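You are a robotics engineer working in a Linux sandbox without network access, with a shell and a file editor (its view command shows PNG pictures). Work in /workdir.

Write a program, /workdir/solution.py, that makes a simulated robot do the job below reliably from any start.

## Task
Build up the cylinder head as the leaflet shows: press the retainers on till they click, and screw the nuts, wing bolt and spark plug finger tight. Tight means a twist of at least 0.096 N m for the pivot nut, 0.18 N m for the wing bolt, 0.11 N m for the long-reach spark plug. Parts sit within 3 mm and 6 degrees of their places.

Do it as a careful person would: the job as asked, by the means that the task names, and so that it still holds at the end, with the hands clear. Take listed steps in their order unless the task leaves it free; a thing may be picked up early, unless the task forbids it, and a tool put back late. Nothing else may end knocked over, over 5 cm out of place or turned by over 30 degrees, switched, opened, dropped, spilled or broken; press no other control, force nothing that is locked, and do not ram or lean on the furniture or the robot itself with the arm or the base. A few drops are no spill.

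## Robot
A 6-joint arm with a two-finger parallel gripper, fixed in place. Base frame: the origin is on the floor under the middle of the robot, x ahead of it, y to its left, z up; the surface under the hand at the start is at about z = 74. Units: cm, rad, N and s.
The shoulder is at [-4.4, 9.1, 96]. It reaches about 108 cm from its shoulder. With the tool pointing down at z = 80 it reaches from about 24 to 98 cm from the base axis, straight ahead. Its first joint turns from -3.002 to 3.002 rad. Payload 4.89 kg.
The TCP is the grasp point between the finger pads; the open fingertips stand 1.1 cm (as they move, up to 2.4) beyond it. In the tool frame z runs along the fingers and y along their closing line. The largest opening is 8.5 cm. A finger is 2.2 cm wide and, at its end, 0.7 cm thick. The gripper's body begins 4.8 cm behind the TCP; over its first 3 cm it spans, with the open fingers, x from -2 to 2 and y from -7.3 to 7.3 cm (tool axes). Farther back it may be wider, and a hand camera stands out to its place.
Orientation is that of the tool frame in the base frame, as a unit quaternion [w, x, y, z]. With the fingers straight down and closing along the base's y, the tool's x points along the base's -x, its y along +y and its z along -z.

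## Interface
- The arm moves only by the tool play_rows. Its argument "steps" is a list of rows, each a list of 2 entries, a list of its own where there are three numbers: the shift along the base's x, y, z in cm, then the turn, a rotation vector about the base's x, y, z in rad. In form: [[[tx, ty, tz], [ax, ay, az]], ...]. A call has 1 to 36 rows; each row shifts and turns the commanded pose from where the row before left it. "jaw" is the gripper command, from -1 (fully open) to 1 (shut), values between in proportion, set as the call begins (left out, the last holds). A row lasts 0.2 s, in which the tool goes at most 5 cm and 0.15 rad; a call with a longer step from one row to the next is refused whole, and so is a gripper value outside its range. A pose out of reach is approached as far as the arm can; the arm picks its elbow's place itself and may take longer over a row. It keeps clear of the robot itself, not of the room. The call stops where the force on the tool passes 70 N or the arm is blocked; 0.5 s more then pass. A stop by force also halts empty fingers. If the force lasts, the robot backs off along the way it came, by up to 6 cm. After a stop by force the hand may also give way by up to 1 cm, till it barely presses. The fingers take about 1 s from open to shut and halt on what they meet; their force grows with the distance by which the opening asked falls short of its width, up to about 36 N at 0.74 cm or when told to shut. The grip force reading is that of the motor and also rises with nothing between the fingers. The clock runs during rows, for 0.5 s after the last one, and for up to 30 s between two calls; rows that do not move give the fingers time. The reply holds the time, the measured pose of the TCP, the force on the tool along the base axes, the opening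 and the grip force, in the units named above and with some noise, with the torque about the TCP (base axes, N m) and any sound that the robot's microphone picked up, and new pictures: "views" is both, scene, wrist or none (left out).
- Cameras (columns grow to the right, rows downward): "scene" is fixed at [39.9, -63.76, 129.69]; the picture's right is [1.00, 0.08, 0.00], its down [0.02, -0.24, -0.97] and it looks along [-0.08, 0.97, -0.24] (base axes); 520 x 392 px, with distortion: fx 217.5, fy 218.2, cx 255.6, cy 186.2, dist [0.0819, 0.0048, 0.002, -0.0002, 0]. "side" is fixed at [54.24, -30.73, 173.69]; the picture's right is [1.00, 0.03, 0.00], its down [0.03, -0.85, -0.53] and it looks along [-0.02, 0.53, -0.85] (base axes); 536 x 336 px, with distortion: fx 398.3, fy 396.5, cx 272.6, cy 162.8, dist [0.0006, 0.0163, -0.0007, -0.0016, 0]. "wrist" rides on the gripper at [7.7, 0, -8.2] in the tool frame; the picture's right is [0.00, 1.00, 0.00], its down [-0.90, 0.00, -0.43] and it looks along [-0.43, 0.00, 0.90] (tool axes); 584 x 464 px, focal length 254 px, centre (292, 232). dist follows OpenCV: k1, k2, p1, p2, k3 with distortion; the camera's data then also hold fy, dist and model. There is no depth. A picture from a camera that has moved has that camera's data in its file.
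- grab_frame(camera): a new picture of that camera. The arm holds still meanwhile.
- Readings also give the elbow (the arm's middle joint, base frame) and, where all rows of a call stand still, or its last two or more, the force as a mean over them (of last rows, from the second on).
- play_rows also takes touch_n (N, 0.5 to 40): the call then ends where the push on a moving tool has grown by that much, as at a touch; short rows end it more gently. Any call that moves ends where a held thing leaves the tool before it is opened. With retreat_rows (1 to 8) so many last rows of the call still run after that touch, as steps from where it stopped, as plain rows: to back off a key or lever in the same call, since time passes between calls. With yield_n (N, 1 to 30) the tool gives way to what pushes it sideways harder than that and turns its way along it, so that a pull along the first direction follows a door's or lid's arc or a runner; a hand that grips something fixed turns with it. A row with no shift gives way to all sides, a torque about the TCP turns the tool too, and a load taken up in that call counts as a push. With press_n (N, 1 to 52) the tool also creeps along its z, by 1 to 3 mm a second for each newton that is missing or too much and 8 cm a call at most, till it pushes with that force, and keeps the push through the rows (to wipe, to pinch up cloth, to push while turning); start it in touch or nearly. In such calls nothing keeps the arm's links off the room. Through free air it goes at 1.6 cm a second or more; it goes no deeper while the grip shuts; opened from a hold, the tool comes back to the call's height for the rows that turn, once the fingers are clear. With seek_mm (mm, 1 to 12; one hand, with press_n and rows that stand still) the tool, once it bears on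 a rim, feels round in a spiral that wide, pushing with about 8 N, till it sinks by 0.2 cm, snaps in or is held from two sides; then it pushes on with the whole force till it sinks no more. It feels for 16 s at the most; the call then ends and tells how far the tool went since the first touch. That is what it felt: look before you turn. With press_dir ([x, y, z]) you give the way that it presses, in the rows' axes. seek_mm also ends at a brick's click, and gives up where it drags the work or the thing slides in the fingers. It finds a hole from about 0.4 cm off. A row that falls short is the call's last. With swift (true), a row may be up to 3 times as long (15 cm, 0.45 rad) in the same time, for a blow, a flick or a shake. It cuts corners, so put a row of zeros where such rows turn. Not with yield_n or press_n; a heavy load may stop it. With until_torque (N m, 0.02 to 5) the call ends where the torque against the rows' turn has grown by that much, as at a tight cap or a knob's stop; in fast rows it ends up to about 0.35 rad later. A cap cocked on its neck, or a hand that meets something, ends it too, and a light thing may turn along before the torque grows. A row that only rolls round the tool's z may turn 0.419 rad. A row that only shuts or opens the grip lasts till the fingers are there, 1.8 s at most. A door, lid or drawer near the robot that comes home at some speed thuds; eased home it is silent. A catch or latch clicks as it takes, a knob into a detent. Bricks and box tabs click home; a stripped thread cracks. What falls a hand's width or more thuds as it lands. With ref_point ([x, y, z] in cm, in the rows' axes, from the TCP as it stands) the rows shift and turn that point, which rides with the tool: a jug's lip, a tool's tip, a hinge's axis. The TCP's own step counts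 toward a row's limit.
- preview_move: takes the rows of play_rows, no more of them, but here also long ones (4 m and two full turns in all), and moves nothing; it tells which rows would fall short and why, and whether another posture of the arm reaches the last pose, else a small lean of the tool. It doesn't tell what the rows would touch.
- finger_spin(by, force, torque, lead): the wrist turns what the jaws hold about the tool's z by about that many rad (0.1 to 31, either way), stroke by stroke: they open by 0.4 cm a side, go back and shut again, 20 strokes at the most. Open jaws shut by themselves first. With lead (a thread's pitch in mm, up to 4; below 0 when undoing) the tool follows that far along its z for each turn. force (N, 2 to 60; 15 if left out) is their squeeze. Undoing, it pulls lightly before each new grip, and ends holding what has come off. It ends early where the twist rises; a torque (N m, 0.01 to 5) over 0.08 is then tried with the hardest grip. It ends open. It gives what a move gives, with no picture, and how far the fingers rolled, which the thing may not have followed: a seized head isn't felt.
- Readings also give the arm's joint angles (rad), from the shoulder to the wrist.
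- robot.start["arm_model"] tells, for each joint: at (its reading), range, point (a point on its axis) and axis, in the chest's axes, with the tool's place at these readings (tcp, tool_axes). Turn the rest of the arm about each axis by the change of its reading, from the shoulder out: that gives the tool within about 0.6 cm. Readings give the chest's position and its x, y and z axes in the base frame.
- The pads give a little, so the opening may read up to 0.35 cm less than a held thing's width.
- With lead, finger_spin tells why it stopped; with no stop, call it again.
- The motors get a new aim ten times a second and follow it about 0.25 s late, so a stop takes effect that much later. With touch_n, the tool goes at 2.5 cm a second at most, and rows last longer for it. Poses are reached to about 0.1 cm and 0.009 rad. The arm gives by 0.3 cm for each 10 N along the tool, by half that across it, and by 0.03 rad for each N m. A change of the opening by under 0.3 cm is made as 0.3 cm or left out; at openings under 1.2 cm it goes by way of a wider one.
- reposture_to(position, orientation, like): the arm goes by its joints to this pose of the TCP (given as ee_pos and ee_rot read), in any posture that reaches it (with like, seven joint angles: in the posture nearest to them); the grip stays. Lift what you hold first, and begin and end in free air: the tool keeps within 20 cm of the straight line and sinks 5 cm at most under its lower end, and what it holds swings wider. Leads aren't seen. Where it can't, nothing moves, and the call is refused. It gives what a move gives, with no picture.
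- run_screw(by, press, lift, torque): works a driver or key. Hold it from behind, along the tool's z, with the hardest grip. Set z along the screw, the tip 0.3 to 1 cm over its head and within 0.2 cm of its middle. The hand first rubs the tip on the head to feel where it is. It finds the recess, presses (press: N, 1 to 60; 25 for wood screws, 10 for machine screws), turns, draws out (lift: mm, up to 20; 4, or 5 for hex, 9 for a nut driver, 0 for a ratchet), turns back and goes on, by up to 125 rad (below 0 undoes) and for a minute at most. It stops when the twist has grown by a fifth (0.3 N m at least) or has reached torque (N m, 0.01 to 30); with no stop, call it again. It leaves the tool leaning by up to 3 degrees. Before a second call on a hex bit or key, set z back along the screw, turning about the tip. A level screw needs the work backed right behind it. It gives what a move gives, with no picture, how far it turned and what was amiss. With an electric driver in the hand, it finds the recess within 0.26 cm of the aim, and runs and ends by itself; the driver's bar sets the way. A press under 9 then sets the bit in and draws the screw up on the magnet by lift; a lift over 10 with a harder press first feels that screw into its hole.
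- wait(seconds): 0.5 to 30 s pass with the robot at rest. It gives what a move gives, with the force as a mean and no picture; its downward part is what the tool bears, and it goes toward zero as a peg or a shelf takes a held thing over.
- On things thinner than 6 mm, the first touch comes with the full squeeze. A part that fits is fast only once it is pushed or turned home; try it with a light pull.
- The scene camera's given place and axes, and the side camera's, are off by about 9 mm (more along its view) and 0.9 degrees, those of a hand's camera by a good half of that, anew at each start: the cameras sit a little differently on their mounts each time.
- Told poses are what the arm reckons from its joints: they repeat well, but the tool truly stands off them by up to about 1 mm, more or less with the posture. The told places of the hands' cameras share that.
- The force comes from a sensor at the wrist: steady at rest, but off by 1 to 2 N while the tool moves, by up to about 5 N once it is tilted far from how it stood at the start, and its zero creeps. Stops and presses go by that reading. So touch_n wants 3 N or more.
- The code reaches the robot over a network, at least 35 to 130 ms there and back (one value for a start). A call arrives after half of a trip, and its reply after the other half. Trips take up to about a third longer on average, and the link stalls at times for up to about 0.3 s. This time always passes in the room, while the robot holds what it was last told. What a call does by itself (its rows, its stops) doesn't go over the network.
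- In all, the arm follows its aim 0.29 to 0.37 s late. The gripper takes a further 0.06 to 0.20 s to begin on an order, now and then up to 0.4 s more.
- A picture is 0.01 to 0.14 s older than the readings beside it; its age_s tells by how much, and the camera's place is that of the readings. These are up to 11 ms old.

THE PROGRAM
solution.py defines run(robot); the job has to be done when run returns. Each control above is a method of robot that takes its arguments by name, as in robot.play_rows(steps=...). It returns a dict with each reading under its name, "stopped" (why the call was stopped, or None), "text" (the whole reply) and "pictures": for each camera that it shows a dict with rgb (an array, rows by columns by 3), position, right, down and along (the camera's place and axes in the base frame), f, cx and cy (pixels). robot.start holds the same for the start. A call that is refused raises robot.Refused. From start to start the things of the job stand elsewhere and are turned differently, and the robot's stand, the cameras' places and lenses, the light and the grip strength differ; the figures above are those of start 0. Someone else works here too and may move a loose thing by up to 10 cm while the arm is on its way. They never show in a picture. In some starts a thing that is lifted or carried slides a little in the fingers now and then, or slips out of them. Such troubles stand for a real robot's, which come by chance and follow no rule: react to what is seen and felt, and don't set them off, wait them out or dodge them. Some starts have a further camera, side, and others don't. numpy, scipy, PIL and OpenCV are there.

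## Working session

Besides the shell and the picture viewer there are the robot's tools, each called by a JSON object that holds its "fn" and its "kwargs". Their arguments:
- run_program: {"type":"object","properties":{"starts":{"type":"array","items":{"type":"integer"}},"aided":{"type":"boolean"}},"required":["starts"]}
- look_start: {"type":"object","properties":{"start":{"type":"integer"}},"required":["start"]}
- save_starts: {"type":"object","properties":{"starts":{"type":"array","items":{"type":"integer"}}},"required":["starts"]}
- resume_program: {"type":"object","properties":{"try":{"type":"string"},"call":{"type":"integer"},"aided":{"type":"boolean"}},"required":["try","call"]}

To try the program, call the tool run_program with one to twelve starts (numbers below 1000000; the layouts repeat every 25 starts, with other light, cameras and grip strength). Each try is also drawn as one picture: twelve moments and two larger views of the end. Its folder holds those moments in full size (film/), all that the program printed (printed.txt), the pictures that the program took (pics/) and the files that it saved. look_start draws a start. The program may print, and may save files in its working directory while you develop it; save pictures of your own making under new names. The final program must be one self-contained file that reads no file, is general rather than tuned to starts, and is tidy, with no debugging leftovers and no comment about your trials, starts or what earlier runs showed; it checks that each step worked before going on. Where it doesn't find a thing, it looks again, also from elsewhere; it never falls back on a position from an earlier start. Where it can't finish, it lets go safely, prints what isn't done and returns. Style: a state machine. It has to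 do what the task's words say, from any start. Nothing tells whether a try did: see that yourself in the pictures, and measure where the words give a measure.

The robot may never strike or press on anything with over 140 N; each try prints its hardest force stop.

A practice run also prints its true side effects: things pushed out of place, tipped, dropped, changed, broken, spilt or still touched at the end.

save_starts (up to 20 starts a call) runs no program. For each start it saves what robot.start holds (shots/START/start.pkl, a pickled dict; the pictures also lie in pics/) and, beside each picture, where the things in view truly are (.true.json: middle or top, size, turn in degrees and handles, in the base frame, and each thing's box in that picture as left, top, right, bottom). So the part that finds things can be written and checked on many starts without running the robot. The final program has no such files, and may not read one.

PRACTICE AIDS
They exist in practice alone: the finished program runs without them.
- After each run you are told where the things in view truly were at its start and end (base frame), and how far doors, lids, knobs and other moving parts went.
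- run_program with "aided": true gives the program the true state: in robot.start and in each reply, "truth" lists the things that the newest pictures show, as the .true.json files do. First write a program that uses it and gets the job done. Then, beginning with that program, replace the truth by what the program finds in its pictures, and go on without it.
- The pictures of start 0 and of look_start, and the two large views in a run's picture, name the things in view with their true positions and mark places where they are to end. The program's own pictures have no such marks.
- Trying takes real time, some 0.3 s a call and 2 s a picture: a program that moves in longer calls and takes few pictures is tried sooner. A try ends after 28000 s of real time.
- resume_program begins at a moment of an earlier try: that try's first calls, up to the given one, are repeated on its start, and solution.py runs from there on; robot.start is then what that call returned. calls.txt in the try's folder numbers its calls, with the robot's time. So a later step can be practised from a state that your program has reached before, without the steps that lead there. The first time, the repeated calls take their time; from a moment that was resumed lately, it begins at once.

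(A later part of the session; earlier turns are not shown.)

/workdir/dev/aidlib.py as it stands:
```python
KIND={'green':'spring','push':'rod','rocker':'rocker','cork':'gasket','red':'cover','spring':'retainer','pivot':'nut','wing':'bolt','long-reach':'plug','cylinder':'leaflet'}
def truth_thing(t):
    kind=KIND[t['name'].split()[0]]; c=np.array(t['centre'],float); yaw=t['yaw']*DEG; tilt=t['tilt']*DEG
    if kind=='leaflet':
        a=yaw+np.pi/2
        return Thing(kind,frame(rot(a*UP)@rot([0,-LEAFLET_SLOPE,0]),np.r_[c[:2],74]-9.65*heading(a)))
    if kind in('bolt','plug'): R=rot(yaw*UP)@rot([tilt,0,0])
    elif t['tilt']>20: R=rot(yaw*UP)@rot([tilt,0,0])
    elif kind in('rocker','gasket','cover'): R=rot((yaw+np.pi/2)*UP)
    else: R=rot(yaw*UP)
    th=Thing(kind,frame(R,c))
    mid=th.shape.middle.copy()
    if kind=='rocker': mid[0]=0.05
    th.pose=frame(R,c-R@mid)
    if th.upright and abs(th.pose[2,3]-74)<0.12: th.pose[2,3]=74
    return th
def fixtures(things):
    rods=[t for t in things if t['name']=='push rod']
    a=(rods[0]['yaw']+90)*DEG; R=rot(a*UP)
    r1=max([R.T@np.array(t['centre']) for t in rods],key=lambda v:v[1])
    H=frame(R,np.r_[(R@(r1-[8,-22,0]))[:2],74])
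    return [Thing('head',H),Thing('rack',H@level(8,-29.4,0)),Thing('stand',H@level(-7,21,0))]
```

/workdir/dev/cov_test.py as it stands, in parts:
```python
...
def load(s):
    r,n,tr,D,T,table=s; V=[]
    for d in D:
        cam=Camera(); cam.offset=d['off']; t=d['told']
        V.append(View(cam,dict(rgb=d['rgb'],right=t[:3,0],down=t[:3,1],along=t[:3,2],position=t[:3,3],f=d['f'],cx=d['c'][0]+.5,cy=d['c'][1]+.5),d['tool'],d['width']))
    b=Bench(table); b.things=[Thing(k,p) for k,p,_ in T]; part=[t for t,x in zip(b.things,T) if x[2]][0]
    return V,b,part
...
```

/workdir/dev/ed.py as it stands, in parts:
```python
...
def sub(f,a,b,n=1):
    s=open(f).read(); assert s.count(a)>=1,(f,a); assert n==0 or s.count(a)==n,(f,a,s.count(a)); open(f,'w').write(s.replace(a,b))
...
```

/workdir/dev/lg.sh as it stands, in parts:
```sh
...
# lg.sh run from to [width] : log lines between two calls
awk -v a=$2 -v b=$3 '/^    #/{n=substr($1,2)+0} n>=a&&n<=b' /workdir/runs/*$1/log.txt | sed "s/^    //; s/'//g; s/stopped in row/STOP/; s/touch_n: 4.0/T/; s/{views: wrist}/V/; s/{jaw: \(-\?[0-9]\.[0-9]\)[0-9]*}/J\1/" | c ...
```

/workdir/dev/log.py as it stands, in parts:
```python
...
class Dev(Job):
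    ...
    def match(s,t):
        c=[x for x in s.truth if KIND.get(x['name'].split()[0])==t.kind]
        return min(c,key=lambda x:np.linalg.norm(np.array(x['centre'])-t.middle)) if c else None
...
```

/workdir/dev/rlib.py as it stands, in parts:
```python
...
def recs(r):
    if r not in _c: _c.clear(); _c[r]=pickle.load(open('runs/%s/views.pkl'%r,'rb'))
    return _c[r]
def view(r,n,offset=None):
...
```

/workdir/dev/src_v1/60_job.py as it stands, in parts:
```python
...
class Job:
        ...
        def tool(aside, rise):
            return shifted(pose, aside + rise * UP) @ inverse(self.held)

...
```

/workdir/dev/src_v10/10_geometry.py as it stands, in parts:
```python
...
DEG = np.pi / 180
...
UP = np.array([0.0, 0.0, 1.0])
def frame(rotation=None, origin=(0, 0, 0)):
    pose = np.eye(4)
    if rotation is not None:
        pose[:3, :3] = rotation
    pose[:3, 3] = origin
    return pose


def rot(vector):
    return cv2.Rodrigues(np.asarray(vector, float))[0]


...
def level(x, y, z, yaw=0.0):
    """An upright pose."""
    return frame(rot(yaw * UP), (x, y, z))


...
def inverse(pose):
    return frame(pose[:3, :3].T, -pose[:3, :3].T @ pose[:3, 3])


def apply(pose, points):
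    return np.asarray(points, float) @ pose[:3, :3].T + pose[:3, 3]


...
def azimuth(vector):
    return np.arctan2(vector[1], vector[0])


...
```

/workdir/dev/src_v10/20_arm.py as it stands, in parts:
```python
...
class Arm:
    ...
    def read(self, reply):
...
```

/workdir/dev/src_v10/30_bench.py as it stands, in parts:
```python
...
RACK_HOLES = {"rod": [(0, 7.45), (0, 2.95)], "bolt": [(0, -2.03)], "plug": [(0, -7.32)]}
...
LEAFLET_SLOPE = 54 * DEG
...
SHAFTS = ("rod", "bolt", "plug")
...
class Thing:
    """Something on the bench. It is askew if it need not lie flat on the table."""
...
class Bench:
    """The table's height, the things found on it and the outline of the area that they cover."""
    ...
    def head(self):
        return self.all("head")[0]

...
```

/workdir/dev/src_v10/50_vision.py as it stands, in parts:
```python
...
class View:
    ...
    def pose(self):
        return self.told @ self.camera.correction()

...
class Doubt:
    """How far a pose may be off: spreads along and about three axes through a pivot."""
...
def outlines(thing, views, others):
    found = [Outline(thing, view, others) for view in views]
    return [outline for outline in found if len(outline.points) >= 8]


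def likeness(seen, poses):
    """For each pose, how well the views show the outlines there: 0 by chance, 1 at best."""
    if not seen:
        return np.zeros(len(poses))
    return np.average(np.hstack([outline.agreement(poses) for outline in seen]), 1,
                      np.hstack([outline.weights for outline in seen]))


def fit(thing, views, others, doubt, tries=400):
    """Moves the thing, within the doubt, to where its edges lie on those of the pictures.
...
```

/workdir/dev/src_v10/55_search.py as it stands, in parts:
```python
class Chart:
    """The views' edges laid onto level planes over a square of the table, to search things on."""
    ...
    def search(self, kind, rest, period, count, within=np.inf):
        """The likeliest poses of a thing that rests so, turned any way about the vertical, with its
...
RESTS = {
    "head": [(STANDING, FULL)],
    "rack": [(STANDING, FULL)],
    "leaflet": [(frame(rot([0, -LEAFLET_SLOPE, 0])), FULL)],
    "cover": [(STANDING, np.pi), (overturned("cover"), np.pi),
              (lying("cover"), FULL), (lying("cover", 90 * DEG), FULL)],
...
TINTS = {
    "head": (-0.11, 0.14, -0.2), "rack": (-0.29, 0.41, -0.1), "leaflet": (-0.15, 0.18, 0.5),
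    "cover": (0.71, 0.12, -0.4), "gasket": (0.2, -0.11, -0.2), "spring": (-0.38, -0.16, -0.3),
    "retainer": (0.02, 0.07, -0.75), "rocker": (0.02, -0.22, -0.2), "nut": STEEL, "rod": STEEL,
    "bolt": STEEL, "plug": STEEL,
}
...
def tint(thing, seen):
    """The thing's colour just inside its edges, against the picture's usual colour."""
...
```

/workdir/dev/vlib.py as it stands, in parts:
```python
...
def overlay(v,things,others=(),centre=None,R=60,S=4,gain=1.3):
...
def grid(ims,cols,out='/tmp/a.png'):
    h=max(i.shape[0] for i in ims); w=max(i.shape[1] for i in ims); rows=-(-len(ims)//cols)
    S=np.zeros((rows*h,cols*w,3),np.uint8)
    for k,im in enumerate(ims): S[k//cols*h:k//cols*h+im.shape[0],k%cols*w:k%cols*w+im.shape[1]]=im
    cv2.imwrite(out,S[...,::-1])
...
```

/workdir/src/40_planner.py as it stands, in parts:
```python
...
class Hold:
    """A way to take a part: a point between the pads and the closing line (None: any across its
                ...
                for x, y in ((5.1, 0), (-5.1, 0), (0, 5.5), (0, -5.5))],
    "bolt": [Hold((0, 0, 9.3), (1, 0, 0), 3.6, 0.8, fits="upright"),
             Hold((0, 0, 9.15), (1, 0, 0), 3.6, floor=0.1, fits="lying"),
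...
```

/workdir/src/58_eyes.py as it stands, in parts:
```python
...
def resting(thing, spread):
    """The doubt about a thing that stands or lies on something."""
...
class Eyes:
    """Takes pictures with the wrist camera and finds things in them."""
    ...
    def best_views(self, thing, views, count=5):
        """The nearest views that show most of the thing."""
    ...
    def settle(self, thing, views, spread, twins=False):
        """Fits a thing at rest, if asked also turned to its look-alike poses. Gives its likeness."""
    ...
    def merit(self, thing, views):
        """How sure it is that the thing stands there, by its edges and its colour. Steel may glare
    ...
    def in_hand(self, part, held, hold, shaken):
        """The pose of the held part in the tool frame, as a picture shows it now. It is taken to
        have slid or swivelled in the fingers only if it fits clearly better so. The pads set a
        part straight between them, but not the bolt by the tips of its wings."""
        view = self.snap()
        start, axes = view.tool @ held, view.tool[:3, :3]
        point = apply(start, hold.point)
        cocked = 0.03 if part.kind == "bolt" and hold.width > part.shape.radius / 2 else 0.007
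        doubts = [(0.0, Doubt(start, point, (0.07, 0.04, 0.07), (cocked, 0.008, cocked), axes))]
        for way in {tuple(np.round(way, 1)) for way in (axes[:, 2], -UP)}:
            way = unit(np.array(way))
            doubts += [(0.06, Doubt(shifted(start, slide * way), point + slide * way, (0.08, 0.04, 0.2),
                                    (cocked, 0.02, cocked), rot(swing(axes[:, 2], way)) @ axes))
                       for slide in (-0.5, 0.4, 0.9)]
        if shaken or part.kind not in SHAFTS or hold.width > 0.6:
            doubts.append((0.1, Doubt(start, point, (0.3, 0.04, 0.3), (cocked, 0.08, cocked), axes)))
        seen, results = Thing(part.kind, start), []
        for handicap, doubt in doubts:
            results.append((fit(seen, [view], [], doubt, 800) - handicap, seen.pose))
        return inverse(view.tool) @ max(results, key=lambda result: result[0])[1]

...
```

```bash
cd /workdir; grep -v "^    #" runs/061_start1251/log.txt | head -12 | cut -c1-200; python - <<'E'
exec(open('dev/rlib.py').read())
import re
for r in sorted(glob.glob('runs/06[01]_*'))+sorted(glob.glob('runs/05[56]_*')):
    r=r[5:]
    try: R=recs(r)
    except Exception: continue
    log=open('runs/%s/log.txt'%r).read()
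    d=[x for x in R if x['state']=='put' and any(k=='bolt' and me for k,p,f,me in x['things'])]
    if not d: continue
    d=d[0]; T={k:p for k,p,f,me in d['things']}
    if 'rack' not in T: continue
    rods=[t for t in pickle.load(open('shots/%d/start.pkl'%(int(r.split('start')[1])%25),'rb')).get('x',[])]
    L=inverse(T['head'])@T['rack']
    hole=apply(L,(0,-2.03,0)); rd=[apply(inverse(T['head']),p[:3,3]) for k,p,f,me in d['things'] if k=='rod' and not f]
    print(r[9:],'hole in head',hole[:2],'yaw %.1f'%(azimuth(L[:3,0])/DEG),'rods',np.ravel([x[:2] for x in rd]),re.findall(r'INS bolt rack calls (\d+) d(\S+)',log)[:2])
E
```

```text
== orient #0 gasket cpu 1 rss 103
NOTE orient(gasket): the cylinder head was not found
== recover #45 gasket cpu 65 rss 283
== orient #47 gasket cpu 65 rss 283
== survey #68 gasket cpu 85 rss 283
ORI n11 head (70.90,-20.04,73.44) y-0 leaf (20.23,-1.98,0.49) y0
STOCK gasket 0.90 (63.93,0.96,75.04); head 0.76 (70.94,-22.13,81.44); cover 0.77 (81.58,6.15,77.45); rack 0.82 (78.83,-49.52,75.01); stand 0.00 (63.93,0.96,74.20); rod 0.55 (78.90,-42.04,78.74); rod 0
TABLE 73.50 -> 73.98 head (70.95,-20.02,73.92) yaw -0.04 cam (-0.18,-0.14,-0.60,0.09,-0.07,0.00)
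== choose #127 gasket cpu 121 rss 298
== look #127 gasket cpu 121 rss 298
CONF gasket True like 0.95 moved(0.00,0.01,0.00) err (-0.06,-0.03,0.03) tilt 0/0
== search #129 gasket cpu 122 rss 298
1226 hole in head [  7.88 -31.56] yaw -0.0 rods [  7.91 -22.07   7.91 -26.57] [('12', '(0.15,-0.05,-0.19)')]
1227 hole in head [  7.92 -31.49] yaw 0.0 rods [  7.96 -22.     7.96 -26.5 ] []
1233 hole in head [  7.89 -31.56] yaw 0.1 rods [  7.91 -22.08   7.93 -26.57] [('4', '(0.08,-0.00,-0.14)')]
1234 hole in head [  7.86 -31.55] yaw 0.0 rods [  7.89 -22.06   7.9  -26.56] [('4', '(0.01,0.01,-0.12)')]
1236 hole in head [  7.89 -31.56] yaw 0.1 rods [  7.91 -22.07   7.92 -26.58] []
1239 hole in head [  7.91 -31.52] yaw 0.1 rods [  7.93 -22.03   7.94 -26.54] [('4', '(0.01,0.00,-0.13)')]
1240 hole in head [  7.97 -31.47] yaw 0.3 rods [  7.95 -21.98   7.98 -26.48] []
1243 hole in head [  7.95 -31.48] yaw 0.3 rods [  7.95 -22.     7.96 -26.5 ] [('4', '(-0.03,0.01,0.11)')]
1246 hole in head [  7.97 -31.57] yaw 0.5 rods [  7.93 -22.09   7.97 -26.58] [('8', '(-0.11,-0.03,0.11)')]
1247 hole in head [  8.05 -31.52] yaw -0.4 rods [  8.07 -22.03   8.05 -26.53] [('40', '(0.12,0.21,-0.15)'), ('53', '(0.46,0.06,4.30)')]
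1249 hole in head [  7.91 -31.56] yaw 0.1 rods [  7.92 -22.07   7.93 -26.58] [('4', '(0.01,0.04,-0.15)')]
1251 hole in head [  7.89 -31.53] yaw 0.1 rods [  7.93 -22.04   7.95 -26.54] [('12', '(0.20,-0.04,-0.19)')]
1258 hole in head [  7.98 -31.52] yaw 0.6 rods [  7.92 -22.03   7.95 -26.53] [('4', '(-0.03,0.01,-0.14)')]
1264 hole in head [  7.9  -31.54] yaw 0.0 rods [  7.94 -22.04   7.94 -26.55] [('4', '(0.04,0.05,-0.14)')]
1265 hole in head [  7.91 -31.52] yaw 0.2 rods [  7.92 -22.03   7.94 -26.53] []
1268 hole in head [  7.89 -31.53] yaw 0.1 rods [  7.91 -22.05   7.92 -26.55] [('4', '(0.09,0.05,-0.14)'), ('53', '(0.44,0.08,3.45)')]
1271 hole in head [  7.92 -31.52] yaw 0.1 rods [  7.94 -22.03   7.95 -26.53] [('4', '(0.06,0.04,-0.19)'), ('4', '(0.00,0.07,-0.16)')]
1272 hole in head [  7.89 -31.58] yaw 0.1 rods [  7.91 -22.09   7.92 -26.6 ] [('28', '(0.30,0.16,-0.14)'), ('4', '(0.10,0.11,-0.06)')]
1274 hole in head [  7.98 -31.51] yaw 0.1 rods [  7.98 -22.03   7.99 -26.53] []
1175 hole in head [  7.91 -31.52] yaw 0.1 rods [] []
1177 hole in head [  7.89 -31.52] yaw 0.0 rods [] []
1179 hole in head [  7.9  -31.54] yaw 0.1 rods [] []
1188 hole in head [  7.93 -31.52] yaw 0.2 rods [] []
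1194 hole in head [  7.96 -31.53] yaw 0.4 rods [] []
1198 hole in head [  7.94 -31.48] yaw 0.2 rods [] [('4', '(0.08,-0.03,-0.18)')]
```

```bash
cd /workdir; cat > /tmp/rk.py <<'E'
exec(open('dev/rlib.py').read())
import re
from multiprocessing import Pool
def one(r):
    R=recs(r); log=open('runs/%s/log.txt'%r).read()
    if 'INS bolt rack' not in log and 'INS plug rack' not in log: return ''
    ns=[]; 
    L=log.splitlines()
    for i,l in enumerate(L):
        if re.match('INS (bolt|plug) rack',l):
            j=max(k for k in range(i) if L[k].startswith('HAND')); ns.append((int(re.search(r'#(\d+)',L[j-1]).group(1)),l.split()[1],l.split()[4]))
    out=[]
    for n,kind,calls in ns[:1]:
        v=view(r,n); T={t.kind:t for t in v.things}; H=T['head'].pose; yaw=round(azimuth(H[:3,0])/(np.pi/4))*np.pi/4
        Rz=rot(yaw*UP); h=Rz.T@H[:3,3]; h=np.array([round((h[0]-1)/5)*5+1,round(h[1]/5)*5,74]); true=h+[8,-29.45+RACK_HOLES[kind][0][1],0]
        rack=T['rack']; at=(*RACK_HOLES[kind][0],0)
        e=lambda: (Rz.T@apply(rack.pose,at)-true)
        e0=e(); p0=rack.pose.copy()
        l=fit(rack,[v],v.things,resting(rack,0.15)); e1=e()
        rack.pose=p0; l2=fit(rack,[v],v.things,Doubt(rack.pose,rack.middle,(.15,.15,.01),(0,0,.005))); e2=e()
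        out.append('%s %s calls %s head %s survey %s put %s %.2f fixedz %s'%(r[9:],kind,calls,(Rz.T@H[:3,3]-h)[:2],e0,e1,l,e2[:2]))
    return '\n'.join(out)
rs=[r[5:] for r in sorted(glob.glob('runs/06[01]_*'))+sorted(glob.glob('runs/05[56]_*')) if os.path.exists(r+'/views.pkl')]
with Pool(6) as p: print('\n'.join(x for x in p.map(one,rs) if x))
E
python /tmp/rk.py
```

```text
1226 bolt calls 12 head [-0.04 -0.02] survey [-0.15 -0.1  -0.01] put [-0.11 -0.08 -0.02] 0.84 fixedz [-0.12 -0.07]
1233 bolt calls 4 head [-0.05  0.04] survey [-0.1  -0.02 -0.07] put [-0.09  0.02 -0.04] 0.89 fixedz [-0.07  0.03]
1234 bolt calls 4 head [ 0.01 -0.05] survey [-0.11 -0.11 -0.08] put [-0.1  -0.14 -0.05] 0.80 fixedz [-0.09 -0.13]
1239 bolt calls 4 head [ 0.03 -0.02] survey [-0.05 -0.05 -0.04] put [-0.06 -0.04 -0.01] 0.89 fixedz [-0.03 -0.03]
1243 bolt calls 4 head [0.02 0.01] survey [-0.03  0.01 -0.05] put [-0.07 -0.05 -0.04] 0.81 fixedz [-0.06 -0.05]
1246 bolt calls 8 head [0.05 0.06] survey [ 0.1  -0.01 -0.03] put [ 0.    0.03 -0.  ] 0.74 fixedz [0.03 0.04]
1247 bolt calls 40 head [ 0.02 -0.03] survey [ 0.08 -0.07 -0.04] put [-0.08 -0.07 -0.04] 0.89 fixedz [-0.09 -0.06]
1249 bolt calls 4 head [-0.03 -0.11] survey [-0.16 -0.18 -0.05] put [-0.17 -0.13 -0.03] 0.86 fixedz [-0.16 -0.12]
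1251 bolt calls 12 head [-0.05 -0.02] survey [-0.18 -0.08 -0.01] put [-0.13 -0.07 -0.02] 0.88 fixedz [-0.13 -0.07]
1258 bolt calls 4 head [-0.05  0.05] survey [-0.05  0.02 -0.1 ] put [-0.09  0.03 -0.08] 0.88 fixedz [-0.06  0.03]
1264 bolt calls 4 head [-0.01 -0.02] survey [-0.07 -0.07 -0.03] put [-0.06 -0.06 -0.02] 0.89 fixedz [-0.06 -0.05]
1268 bolt calls 4 head [-0.06 -0.04] survey [-0.19 -0.09 -0.06] put [-0.16 -0.07 -0.05] 0.83 fixedz [-0.16 -0.07]
1271 bolt calls 4 head [-0.01 -0.04] survey [-0.12 -0.09 -0.  ] put [-0.08 -0.08 -0.  ] 0.86 fixedz [-0.08 -0.08]
1272 bolt calls 28 head [0.05 0.  ] survey [-0.06 -0.1  -0.02] put [-0.05 -0.08  0.  ] 0.82 fixedz [-0.04 -0.07]
1198 bolt calls 4 head [-0.01  0.07] survey [-0.07  0.08 -0.04] put [-0.07  0.02 -0.04] 0.88 fixedz [-0.07  0.02]
```

```bash
cd /workdir; for r in 061_start1272 060_start1226; do grep -B32 -m1 "^INS bolt rack" runs/$r/log.txt | tac | sed '/^== put/q' | tac | cut -c1-112 | sed "s/{'touch_n': //; s/stopped in row/STOP/"; done
```

```text
== put #156 bolt cpu 75 rss 340
    #157 t485 n34  p(73.03,29.17,85.45) w0.55 f(-1.00,-0.30,0.50) tq0.01 r-0.22  
    #158 t486 n1 {'views': 'wrist'} p(73.03,29.17,85.47) w0.55 f(-1.30,-0.02,0.74) tq-0.01 r-0.22  
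HAND bolt change(-0.01,-0.01,0.03) rot(0.02,-0.09,-0.02) prior-err (-0.02,-0.06,-0.02) tilt 0/0 err (-0.02,-0.06
    #159 t487 n3 4.0} p(73.04,29.18,84.52) w0.55 f(-1.30,0.00,0.40) tq-0.02 r-0.22  
    #160 t489 n2 4.0} p(73.05,29.18,84.21) w0.55 f(-1.30,0.00,0.30) tq-0.02 r-0.23  
    #161 t494 n34 9.0} p(73.01,29.18,82.12) w0.55 f(-1.30,0.00,1.50) tq-0.01 r-0.23 STOP 2
    #162 t496 n4  p(72.99,29.18,82.99) w0.55 f(-1.20,0.10,-0.50) tq-0.06 r-0.23  
    #163 t496 n1 4.0} p(72.87,29.12,82.87) w0.55 f(0.10,0.80,0.20) tq-0.01 r-0.22  
    #164 t498 n3 4.0} p(72.85,29.09,82.43) w0.55 f(0.40,0.90,1.30) tq0.03 r-0.23  
    #165 t500 n19 9.0} p(72.86,29.10,82.13) w0.55 f(-1.50,0.00,1.30) tq-0.02 r-0.23 STOP 8
    #166 t502 n4  p(72.87,29.11,82.98) w0.55 f(-1.10,0.10,-0.70) tq-0.05 r-0.23  
    #167 t502 n1 4.0} p(73.11,29.17,82.91) w0.55 f(-2.50,0.10,0.90) tq-0.03 r-0.23  
    #168 t504 n3 4.0} p(73.16,29.21,82.39) w0.55 f(-1.70,0.40,0.20) tq0.00 r-0.23  
    #169 t506 n18 9.0} p(73.20,29.23,82.13) w0.55 f(-0.90,-0.10,1.10) tq0.00 r-0.23 STOP 8
    #170 t508 n4  p(73.18,29.24,82.98) w0.55 f(-1.30,-0.20,-0.40) tq-0.02 r-0.23  
    #171 t509 n1 4.0} p(72.98,29.30,82.88) w0.55 f(-0.30,-0.50,-0.30) tq-0.01 r-0.23  
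    #172 t510 n3 4.0} p(72.96,29.29,82.37) w0.55 f(-1.10,-0.40,0.20) tq0.01 r-0.23  
    #173 t512 n18 9.0} p(73.01,29.28,82.10) w0.55 f(-0.60,0.00,1.00) tq-0.02 r-0.23 STOP 8
    #174 t514 n4  p(72.99,29.28,82.97) w0.55 f(-1.20,-0.20,-0.80) tq-0.02 r-0.23  
    #175 t515 n1 4.0} p(73.07,29.10,82.81) w0.55 f(-0.60,1.00,0.20) tq-0.01 r-0.23  
    #176 t516 n3 4.0} p(73.07,29.08,82.44) w0.55 f(-1.20,2.30,0.80) tq0.02 r-0.23  
    #177 t518 n19 9.0} p(73.01,29.05,82.11) w0.55 f(-1.40,0.70,1.50) tq0.00 r-0.23 STOP 8:
    #178 t520 n4  p(73.02,29.09,82.99) w0.55 f(-1.30,-0.10,-0.20) tq-0.02 r-0.23  
    #179 t521 n1 4.0} p(72.83,29.08,82.90) w0.55 f(0.80,1.20,0.80) tq0.01 r-0.23  
    #180 t522 n3 4.0} p(72.71,29.03,82.43) w0.55 f(1.10,2.60,2.10) tq0.01 r-0.23  
    #181 t525 n19 9.0} p(72.68,29.02,82.10) w0.55 f(0.50,0.70,2.10) tq0.01 r-0.23 STOP 8: 
    #182 t526 n4  p(72.67,28.99,82.96) w0.55 f(-1.00,0.20,-0.70) tq-0.05 r-0.23  
    #183 t527 n2 4.0} p(73.23,29.26,82.86) w0.55 f(-2.90,-1.00,0.40) tq-0.04 r-0.22  
    #184 t529 n3 4.0} p(73.33,29.30,82.37) w0.55 f(-1.30,-0.30,0.00) tq0.01 r-0.23  
    #185 t534 n18 9.0} p(73.29,29.30,80.70) w0.55 f(-1.30,-0.50,1.50) tq0.04 r-0.22 STOP 1
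INS bolt rack calls 28 d(0.30,0.16,-0.14)
== put #157 bolt cpu 72 rss 342
    #158 t492 n33  p(77.09,-51.31,85.48) w0.57 f(0.30,-2.00,-0.70) tq0.17 r-0.62  
    #159 t493 n1 {'views': 'wrist'} p(77.08,-51.31,85.48) w0.57 f(0.09,-1.98,-0.63) tq0.18 r-0.62  
HAND bolt change(-0.03,-0.04,-0.02) rot(0.05,-0.01,-0.05) prior-err (0.02,0.02,0.09) tilt 0/0 err (-0.00,-0.01,0
    #160 t494 n3 4.0} p(77.06,-51.31,84.52) w0.57 f(0.10,-2.10,-0.90) tq0.18 r-0.61  
    #161 t496 n3 4.0} p(77.17,-51.19,84.12) w0.57 f(0.10,-1.70,-0.50) tq0.15 r-0.61  
    #162 t498 n33 9.0} p(77.10,-51.23,83.61) w0.57 f(0.50,-1.90,0.20) tq0.16 r-0.61 STOP 1
    #163 t500 n4  p(77.10,-51.23,84.43) w0.57 f(0.30,-2.00,-1.10) tq0.16 r-0.61  
    #164 t501 n1 4.0} p(76.88,-51.19,84.35) w0.57 f(0.50,-2.20,-1.20) tq0.19 r-0.61  
    #165 t502 n3 4.0} p(76.92,-51.31,83.95) w0.57 f(0.40,-1.60,-0.80) tq0.13 r-0.62  
    #166 t505 n32 9.0} p(76.91,-51.28,83.60) w0.57 f(0.20,-2.20,-0.20) tq0.19 r-0.62 STOP 
    #167 t506 n4  p(76.94,-51.29,84.47) w0.57 f(0.00,-2.30,-1.40) tq0.18 r-0.62  
    #168 t507 n1 4.0} p(77.27,-51.28,84.35) w0.57 f(0.30,-1.80,-1.10) tq0.15 r-0.61  
    #169 t508 n3 4.0} p(77.28,-51.27,83.88) w0.57 f(0.10,-1.90,-0.60) tq0.16 r-0.61  
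    #170 t516 n31 9.0} p(77.21,-51.26,80.62) w0.57 f(-0.40,-1.00,6.70) tq0.18 r-0.61  
INS bolt rack calls 12 d(0.15,-0.05,-0.19)
```

```bash
cd /workdir; cat > /tmp/rk2.py <<'E'
exec(open('dev/rlib.py').read())
import re
it=[]
for r in ['061_start1272','060_start1247','060_start1226','061_start1251','060_start1249','061_start1268']:
    L=open('runs/%s/log.txt'%r).read().splitlines()
    i=[k for k,l in enumerate(L) if l.startswith('INS bolt rack')][0]
    j=max(k for k in range(i) if L[k].startswith('HAND')); n=int(re.search(r'#(\d+)',L[j-1]).group(1)); it.append((r,n))
    v=view(r,n); print(r,n,'tool',v.tool[:3,3],'along',v.tool[:3,2],'closing',v.tool[:3,1])
ims=[]
for r,n in it:
    v=view(r,n); rack=[t for t in v.things if t.kind=='rack']
    im=overlay(v,[v.part]+rack,v.things,apply(v.part.pose,(0,0,2)),55,3,1.15); cv2.putText(im,r[-4:],(4,14),0,.5,(255,255,0),1); ims.append(im)
grid(ims,3)
E
python /tmp/rk2.py; grep -n "def overlay" -A14 dev/vlib.py | head -24
```

```text
061_start1272 158 tool [73.01 29.19 85.47] along [ 0.58  0.28 -0.76] closing [-0.44  0.9   0.  ]
060_start1247 159 tool [73.08 29.29 85.45] along [ 0.58  0.29 -0.76] closing [-0.45  0.89 -0.  ]
060_start1226 159 tool [ 77.05 -51.33  85.47] along [ 0.63 -0.1  -0.77] closing [ 0.15  0.99 -0.  ]
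061_start1251 262 tool [ 77.1  -51.    85.48] along [ 0.61 -0.2  -0.76] closing [ 0.31  0.95 -0.  ]
060_start1249 219 tool [76.51 32.58 85.43] along [ 0.58  0.27 -0.77] closing [-0.43  0.9  -0.01]
061_start1268 134 tool [79.94 28.88 85.34] along [ 0.63  0.38 -0.68] closing [-0.51  0.86  0.  ]
19:def overlay(v,things,others=(),centre=None,R=60,S=4,gain=1.3):
20-    if centre is None: im=v.rgb; o=np.zeros(2)
21-    else:
22-        c=np.round(v.project(centre)); o=c-R
23-        im=cv2.getRectSubPix(v.rgb,(2*R+1,2*R+1),tuple(map(float,c)))
24-    im=np.clip(cv2.resize(im,None,fx=S,fy=S,interpolation=cv2.INTER_CUBIC)*gain,0,255).astype(np.uint8)
25-    for t in things:
26-        ol=Outline(t,v,[x for x in others if x is not t])
27-        for p in (v.project(apply(t.pose,ol.points))-o+.5)*S-.5:
28-            cv2.circle(im,(int(round(p[0])),int(round(p[1]))),1 if S>1.5 else 0,(0,255,255),-1)
29-    return im
30-def grid(ims,cols,out='/tmp/a.png'):
31-    h=max(i.shape[0] for i in ims); w=max(i.shape[1] for i in ims); rows=-(-len(ims)//cols)
32-    S=np.zeros((rows*h,cols*w,3),np.uint8)
33-    for k,im in enumerate(ims): S[k//cols*h:k//cols*h+im.shape[0],k%cols*w:k%cols*w+im.shape[1]]=im
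```

```bash
cd /workdir; python - <<'E'
exec(open('dev/ed.py').read())
sub('src/40_planner.py','''"bolt": [Hold((0, 0, 9.3), (1, 0, 0), 3.6, 0.8, fits="upright"),''','''"bolt": [Hold((0, 0, 9.3), (0, 1, 0), 0.4, 0.42, fits="upright"),''')
sub('src/58_eyes.py','''        cocked = 0.03 if part.kind == "bolt" and hold.width > part.shape.radius / 2 else 0.007
''','''        thin = part.kind in SHAFTS and hold.width < 1
        cocked = 0.03 if part.kind == "bolt" and not thin else 0.007
''')
sub('src/58_eyes.py','''if shaken or part.kind not in SHAFTS or hold.width > 0.6:''','''if shaken or not thin:''')
E
diff -r dev/src_v10 src; cat > /tmp/or.py <<'E'
exec(open('dev/rlib.py').read())
r='061_start1251'; R=recs(r); ns=[d['n'] for d in R if d['state']=='orient']; print(ns)
for d in R:
    if d['state']=='orient': print(d['n'],d['pose'][:3,3].round(0),'table %.2f'%d['table'],[(k,p[:3,3].round(0).tolist(),round(azimuth(p[:3,0])/DEG)) for k,p,f,me in d['things']],d['offset'][:3])
E
python /tmp/or.py; grep -n "^def calibrate" -A48 src/50_vision.py
```

```text
diff -r dev/src_v10/40_planner.py src/40_planner.py
58c58
<     "bolt": [Hold((0, 0, 9.3), (1, 0, 0), 3.6, 0.8, fits="upright"),
---
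>     "bolt": [Hold((0, 0, 9.3), (0, 1, 0), 0.4, 0.42, fits="upright"),
diff -r dev/src_v10/58_eyes.py src/58_eyes.py
190c190,191
<         cocked = 0.03 if part.kind == "bolt" and hold.closing is not None else 0.007
---
>         thin = part.kind in SHAFTS and hold.width < 1
>         cocked = 0.03 if part.kind == "bolt" and not thin else 0.007
197c198
<         if shaken or part.kind != "rod":
---
>         if shaken or not thin:
[1, 3, 5, 7, 9, 11, 13, 15, 17, 19, 21, 23, 25, 27, 29, 31, 33, 35, 37, 39, 41, 43, 45, 48, 50, 52, 54, 56, 58, 60, 62, 64, 66, 68]
1 [ 21. -54. 116.] table 74.00 [] [0. 0. 0.]
3 [ 20. -51. 116.] table 74.00 [] [0. 0. 0.]
5 [ 36. -60. 116.] table 74.00 [] [0. 0. 0.]
7 [ 73. -26. 115.] table 73.39 [('head', [71.0, -20.0, 73.0], 1)] [-0.15 -0.31 -0.15]
9 [ 67. -24. 115.] table 73.39 [('head', [71.0, -20.0, 73.0], 1)] [-0.15 -0.31 -0.15]
11 [ 69. -18. 116.] table 73.39 [('head', [71.0, -20.0, 73.0], 1)] [-0.15 -0.31 -0.15]
13 [ 75. -20. 115.] table 73.39 [('head', [71.0, -20.0, 73.0], 1)] [-0.15 -0.31 -0.15]
15 [ 48. -27. 116.] table 73.46 [('head', [71.0, -20.0, 73.0], 0)] [-0.17 -0.32 -0.15]
17 [ 66. -24. 116.] table 73.46 [('head', [71.0, -20.0, 73.0], 0)] [-0.17 -0.32 -0.15]
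19 [ 73. -26. 116.] table 73.48 [('head', [71.0, -20.0, 73.0], 0)] [-0.18 -0.35 -0.16]
21 [ 67. -24. 115.] table 73.48 [('head', [71.0, -20.0, 73.0], 0)] [-0.18 -0.35 -0.16]
23 [ 69. -18. 116.] table 73.48 [('head', [71.0, -20.0, 73.0], 0)] [-0.18 -0.35 -0.16]
25 [ 75. -20. 115.] table 73.48 [('head', [71.0, -20.0, 73.0], 0)] [-0.18 -0.35 -0.16]
27 [ 55.  -0. 116.] table 73.48 [('head', [71.0, -20.0, 73.0], 0)] [-0.17 -0.35 -0.17]
29 [ 69.  12. 116.] table 73.48 [('head', [71.0, -20.0, 73.0], 0)] [-0.17 -0.35 -0.17]
31 [ 73. -26. 115.] table 73.50 [('head', [71.0, -20.0, 73.0], 0)] [-0.17 -0.35 -0.16]
33 [ 67. -24. 115.] table 73.50 [('head', [71.0, -20.0, 73.0], 0)] [-0.17 -0.35 -0.16]
35 [ 69. -18. 115.] table 73.50 [('head', [71.0, -20.0, 73.0], 0)] [-0.17 -0.35 -0.16]
37 [ 75. -20. 116.] table 73.50 [('head', [71.0, -20.0, 73.0], 0)] [-0.17 -0.35 -0.16]
39 [ 48.  28. 116.] table 73.49 [('head', [71.0, -20.0, 73.0], 0)] [-0.18 -0.34 -0.16]
41 [ 66.  24. 116.] table 73.49 [('head', [71.0, -20.0, 73.0], 0)] [-0.18 -0.34 -0.16]
43 [ 27.  48. 116.] table 73.50 [] [-0.18 -0.34 -0.16]
45 [ 45.  54. 116.] table 73.50 [] [-0.18 -0.34 -0.16]
48 [ 45.  54. 121.] table 73.49 [] [-0.18 -0.34 -0.16]
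50 [ 35.  42. 121.] table 73.49 [] [-0.18 -0.34 -0.16]
52 [ 54.  45. 121.] table 73.49 [] [-0.18 -0.34 -0.16]
54 [ 48.  28. 121.] table 73.41 [] [-0.08 -0.32 -0.15]
56 [ 66.  24. 121.] table 73.41 [] [-0.08 -0.32 -0.15]
58 [ 55.   0. 121.] table 73.49 [] [-0.15 -0.28 -0.13]
60 [ 69.  12. 121.] table 73.49 [] [-0.15 -0.28 -0.13]
62 [ 73. -26. 121.] table 73.49 [('head', [71.0, -20.0, 73.0], 0)] [-0.17 -0.3  -0.14]
64 [ 67. -24. 120.] table 73.49 [('head', [71.0, -20.0, 73.0], 0)] [-0.17 -0.3  -0.14]
66 [ 69. -18. 120.] table 73.49 [('head', [71.0, -20.0, 73.0], 0)] [-0.17 -0.3  -0.14]
68 [ 75. -20. 120.] table 73.49 [('head', [71.0, -20.0, 73.0], 0)] [-0.17 -0.3  -0.14]
235:def calibrate(camera, views):
236-    """Finds how the camera truly sits from spots that several views share. Gives the table's height."""
237-    features = [view.features() for view in views]
238-    pairs = []
239-    for (a, (rays_a, keys_a)), (b, (rays_b, keys_b)) in itertools.combinations(zip(views, features), 2):
240-        if 4 < gap(a.told, b.told) < 45 and min(len(rays_a), len(rays_b)) > 2:
241-            pairs += [(a.told, rays_a[best.queryIdx], b.told, rays_b[best.trainIdx])
242-                      for best, second in cv2.BFMatcher().knnMatch(keys_a, keys_b, k=2)
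243-                      if best.distance < 0.72 * second.distance]
244-    if len(pairs) < 40:
245-        return None
246-    told_a, rays_a, told_b, rays_b = map(np.array, zip(*pairs))
247-    axes = camera.mount[:3, :3]
248-    *across_tool, along_tool = axes @ camera.offset[:3]
249-
250-    def widened(free):
251-        """The whole offset; its part along the tool does not show in pictures and stays as it is."""
252-        return np.r_[np.r_[free[:2], along_tool] @ axes, free[2:]]
253-
254-    def sights(offset):
255-        a, b = told_a @ camera.correction(offset), told_b @ camera.correction(offset)
256-        return (a[:, :3, 3], np.einsum("nij,nj->ni", a[:, :3, :3], rays_a),
257-                b[:, :3, 3], np.einsum("nij,nj->ni", b[:, :3, :3], rays_b))
258-
259-    def misses(offset):
260-        eye_a, a, eye_b, b = sights(offset)
261-        across_a, across_b = np.cross(unit(eye_b - eye_a), a), np.cross(unit(eye_b - eye_a), b)
262-        miss = (across_a * b).sum(1) / np.sqrt((across_a ** 2 + across_b ** 2).sum(1) + 1e-6)
263-        return np.r_[views[0].focal * miss, offset * np.repeat([0.6, 30], 3)]
264-
265-    free = np.r_[across_tool, camera.offset[3:]]
266-    for scale in (4, 1.5, 0.5):
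267-        free = least_squares(lambda free: misses(widened(free)), free, loss="cauchy", f_scale=scale,
268-                             x_scale=[1, 1, 0.02, 0.02, 0.02]).x
269-    camera.offset = widened(free)
270-    eye_a, a, eye_b, b = sights(camera.offset)
271-    normal = np.cross(a, b)
272-    good = (abs(misses(camera.offset)[:-6]) < 1) & (np.linalg.norm(normal, axis=1) > 0.15)
273-    ranges = (np.cross(eye_b - eye_a, b) * normal).sum(1)[good] / (normal ** 2).sum(1)[good]
274-    heights = eye_a[good, 2] + ranges * a[good, 2]
275-    if len(heights) < 20:
276-        return None
277-    commonest = max(heights, key=lambda height: np.exp(-((heights - height) / 0.25) ** 2).sum())
278-    return float(np.median(heights[abs(heights - commonest) < 0.3]))
```

```bash
cd /workdir; cat > /tmp/or2.py <<'E'
exec(open('dev/rlib.py').read())
r='061_start1251'; R=recs(r)
def trial(ns,last):
    d=[x for x in R if x['n']==last][0]
    V=[view(r,n,d['offset'].copy()) for n in ns]
    for v in V: v.camera=V[-1].camera
    b=Bench(d['table']); b.things=view(r,last).things[:1]; E=Eyes(None,b)
    centre=b.head.middle
    chart=Chart(V,b.table,centre,60,0.7,b.things)
    for rest,period in RESTS['leaflet'][:1]:
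        for pose in chart.search('leaflet',rest,period,6):
            t=Thing('leaflet',pose); close=E.best_views(t,V); L0=inverse(b.head.pose)@pose; E.settle(t,close,1.2*.7); L=inverse(b.head.pose)@t.pose
            seen=outlines(t,close,b.things)
            print(L0[:2,3].round(0),round(azimuth(L0[:3,0])/DEG),'->',L[:3,3].round(1),round(azimuth(L[:3,0])/DEG),'merit %.2f'%E.merit(t,close),'like %.2f'%(likeness(seen,t.pose[None])[0] if seen else 0),[round(o.share,2) for o in seen],tint(t,seen) if seen else '')
    return V,b
V,b=trial([1,3,5,7,9,11,13],15); print(TINTS['leaflet'],RESTS['leaflet'][0][1])
V2,b2=trial([48,50,52,54,56,58,60,62,64,66,68],68)
t=Thing('leaflet',b.head.pose@level(20.2,-2,0.3)@frame(rot([0,-LEAFLET_SLOPE,0])))
grid([overlay(v,[t],[],None,0,0.7,1) for v in V[1:]],3)
E
python /tmp/or2.py; cat src/55_search.py | sed -n 1,114p
```

```text
[-41. -10.] 0 -> [-41.  -11.1  -0.1] 0 merit 0.06 like 0.36 [np.float64(0.75), np.float64(0.81), np.float64(0.64), np.float64(0.55), np.float64(0.55)] [-0.   -0.04 -0.07]
[-41. -15.] 0 -> [-41.  -16.6  -0.1] 0 merit 0.01 like 0.47 [np.float64(0.78), np.float64(0.85), np.float64(0.73), np.float64(0.54), np.float64(0.43)] [ 0.09 -0.16  0.11]
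[-41. -19.] 0 -> [-41.  -19.5  -0.1] 0 merit 0.01 like 0.45 [np.float64(0.82), np.float64(0.78), np.float64(0.86), np.float64(0.56), np.float64(0.43)] [ 0.08 -0.16  0.14]
[-41. -13.] 0 -> [-41.  -13.5  -0.1] 0 merit 0.01 like 0.45 [np.float64(0.78), np.float64(0.84), np.float64(0.68), np.float64(0.43), np.float64(0.5)] [ 0.08 -0.17  0.12]
[-41. -25.] 0 -> [-41.  -25.8  -0.1] 0 merit 0.01 like 0.36 [np.float64(0.89), np.float64(0.91), np.float64(0.89), np.float64(0.67), np.float64(0.36)] [ 0.08 -0.16  0.12]
[-41. -27.] 0 -> [-41.  -25.9  -0.1] 0 merit 0.01 like 0.37 [np.float64(0.91), np.float64(0.89), np.float64(0.89), np.float64(0.67), np.float64(0.4)] [ 0.08 -0.16  0.11]
(-0.15, 0.18, 0.5) 6.283185307179586
[20. -2.] 0 -> [20.4 -1.8  0.2] 0 merit 0.72 like 0.73 [np.float64(0.75), np.float64(0.69), np.float64(0.47), np.float64(0.49), np.float64(0.29)] [-0.14  0.18  0.42]
[20. -2.] -180 -> [20.3 -1.5  0.2] -180 merit 0.05 like 0.34 [np.float64(1.0), np.float64(1.0), np.float64(1.0), np.float64(1.0), np.float64(0.61)] [ 0.02 -0.03 -0.09]
[-81.  41.] 0 -> [-81.1  40.9  -0. ] 0 merit 0.00 like 0.00 [] 
[-81.  43.] 0 -> [-81.1  43.   -0. ] 0 merit 0.00 like 0.00 [] 
[41. 41.] 0 -> [40.7 40.7 -0. ] 0 merit 0.02 like 0.49 [np.float64(0.5), np.float64(0.45), np.float64(0.45), np.float64(0.39), np.float64(0.35)] [ 0.04  0.01 -0.62]
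[-81.  38.] 0 -> [-81.   38.1  -0. ] 0 merit 0.00 like 0.00 [] 


class Chart:
    """The views' edges laid onto level planes over a square of the table, to search things on."""

    def __init__(self, views, table, centre, half, cell, known=()):
        self.table, self.cell = table, cell
        self.count = fft.next_fast_len(int(2 * half / cell))
        self.corner = np.asarray(centre[:2]) - cell * self.count / 2
        self.views = [(view, view.open_area(known).astype(np.float32)) for view in views]
        self.spectra = {}

    def spectrum(self, height):
        if height not in self.spectra:
            total = np.zeros((self.count, self.count, 2), np.float32)
            weights = np.full((self.count, self.count), 0.02, np.float32)
            steps = self.cell * np.arange(self.count, dtype=np.float32)
            for view, area in self.views:
                back = inverse(view.pose)
                origin = apply(back, [*self.corner, self.table + height])
                plane = np.c_[back[:3, :2] * self.cell, origin]
                lens = np.array([[view.focal, 0, view.centre[0]], [0, view.focal, view.centre[1]], [0, 0, 1]])
                colour, shown = (cv2.warpPerspective(image, lens @ plane, weights.shape,
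                                                     flags=cv2.INTER_LINEAR | cv2.WARP_INVERSE_MAP)
                                 for image in (view.colour, area))
                x, y, z = (view.pose[:3, 3] - [*self.corner, self.table + height]).astype(np.float32)
                squared = (steps - x) ** 2 + (steps[:, None] - y) ** 2 + z ** 2
                weight = cv2.erode(shown, None) * (z ** 2 / squared) ** 2 * (900 / squared)
                weight *= origin[2] + back[2, 0] * steps + back[2, 1] * steps[:, None] > 1
                total += weight[..., None] * edge_field(colour, view.noise * view.focal * self.cell / np.sqrt(squared))
                weights += weight
            field = cv2.GaussianBlur(total / weights[..., None], (0, 0), 0.6)
            self.spectra[height] = fft.fft2(field[..., 0] + 1j * field[..., 1])
        return self.spectra[height]

    def search(self, kind, rest, period, count, within=np.inf):
        """The likeliest poses of a thing that rests so, turned any way about the vertical, with its
        middle within some distance of the chart's."""
        shape = SHAPES[kind]
        rest = shifted(rest, -apply(rest, shape.middle) * [1, 1, 0])
        edges = shape.edges[shape.outline(apply(inverse(rest), 500 * UP))]
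        points, directions = apply(rest, edges[:, 0]), edges[:, 1] @ rest[:3, :3].T
        grade = 1.5 * self.cell
        heights = np.round(np.round(points[:, 2] / grade) * grade, 2)
        useful = np.hypot(directions[:, 0], directions[:, 1]) > 0.5
        layers = sorted(set(heights), key=lambda height: -(useful & (heights == height)).sum())[:3]
        useful &= np.isin(heights, layers)
        places = (points[:, 0] + 1j * points[:, 1]) / self.cell
        phases = -np.exp(2j * np.arctan2(directions[:, 1], directions[:, 0])) / useful.sum()
        best = np.zeros((self.count, self.count), np.float32)
        yaws = np.zeros_like(best)
        turns = max(1, int(period * abs(places).max() / 2))
        for yaw in np.arange(turns) * period / turns:
            product = 0
            for height in layers:
                chosen = useful & (heights == height)
                cells = np.round(places[chosen] * np.exp(1j * yaw))
                kernel = np.zeros(best.shape, np.complex64)
                np.add.at(kernel, (cells.imag.astype(int), cells.real.astype(int)), phases[chosen] * np.exp(2j * yaw))
                product = product + self.spectrum(height) * fft.fft2(kernel).conj()
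            match = fft.ifft2(product).real
            yaws[match > best] = yaw
            np.maximum(best, match, out=best)
        best *= self.cell * np.hypot(*np.indices(best.shape) - self.count / 2) < within
        reach = int(0.9 / self.cell) * 2 + 3
        rows, columns = np.nonzero((best == cv2.dilate(best, np.ones((reach, reach)))) & (best > 0.1))
        order = np.argsort(-best[rows, columns])[:count]
        return [level(*(self.corner + self.cell * np.array([column, row])), self.table, yaws[row, column]) @ rest
                for row, column in zip(rows[order], columns[order])]


# How things rest, each with the turn after which it looks the same: first as they are laid out,
# then as they may lie after a fall.
RESTS = {
    "head": [(STANDING, FULL)],
    "rack": [(STANDING, FULL)],
    "leaflet": [(frame(rot([0, -LEAFLET_SLOPE, 0])), FULL)],
    "cover": [(STANDING, np.pi), (overturned("cover"), np.pi),
              (lying("cover"), FULL), (lying("cover", 90 * DEG), FULL)],
    "gasket": [(level(0, 0, STAND_HEIGHT), np.pi), (STANDING, np.pi)],
    "spring": [(STANDING, 0), (lying("spring"), np.pi)],
    "retainer": [(STANDING, 0), (overturned("retainer"), 0), (lying("retainer"), FULL)],
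    "nut": [(STANDING, 60 * DEG), (lying("nut"), np.pi)],
    "rocker": [(STANDING, FULL), (overturned("rocker"), FULL),
               (lying("rocker", 90 * DEG), FULL), (lying("rocker", -90 * DEG), FULL)],
    "rod": [(lying("rod"), np.pi)],
    "bolt": [(lying("bolt", 90 * DEG), FULL), (lying("bolt", 90 * DEG, 0.65), FULL)],
    "plug": [(lying("plug"), FULL), (lying("plug", lift=0.65), FULL)],
}
# Each thing's colour against the bench's: the logarithms of red over green, of blue over green,
# and of the brightness.
STEEL = (-0.1, 0.12, 0.0)
TINTS = {
    "head": (-0.11, 0.14, -0.2), "rack": (-0.29, 0.41, -0.1), "leaflet": (-0.15, 0.18, 0.5),
    "cover": (0.71, 0.12, -0.4), "gasket": (0.2, -0.11, -0.2), "spring": (-0.38, -0.16, -0.3),
    "retainer": (0.02, 0.07, -0.75), "rocker": (0.02, -0.22, -0.2), "nut": STEEL, "rod": STEEL,
    "bolt": STEEL, "plug": STEEL,
}
# The parts whose hue nothing round them shares, and how far it may be off.
HUE_RANGES = {"cover": (0.35, 0.35), "gasket": (0.115, 0.28)}


def tint(thing, seen):
    """The thing's colour just inside its edges, against the picture's usual colour."""
    tints = []
    for outline in seen:
        point, _, first, second = thing.shape.edges[outline.index].transpose(1, 0, 2)
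        inner = np.vstack([point + 0.22 * way for way in (-unit(first + second), unit(first - second))])
        inner = inner[thing.shape.contains(inner)]
        if len(inner):
            view = outline.view
            colours = sample(view.rgb, view.project(apply(thing.pose, inner)))
            tints.append(log_colour(colours) - view.usual)
    return np.median(tints, 0) if tints else np.full(3, 9.0)
```

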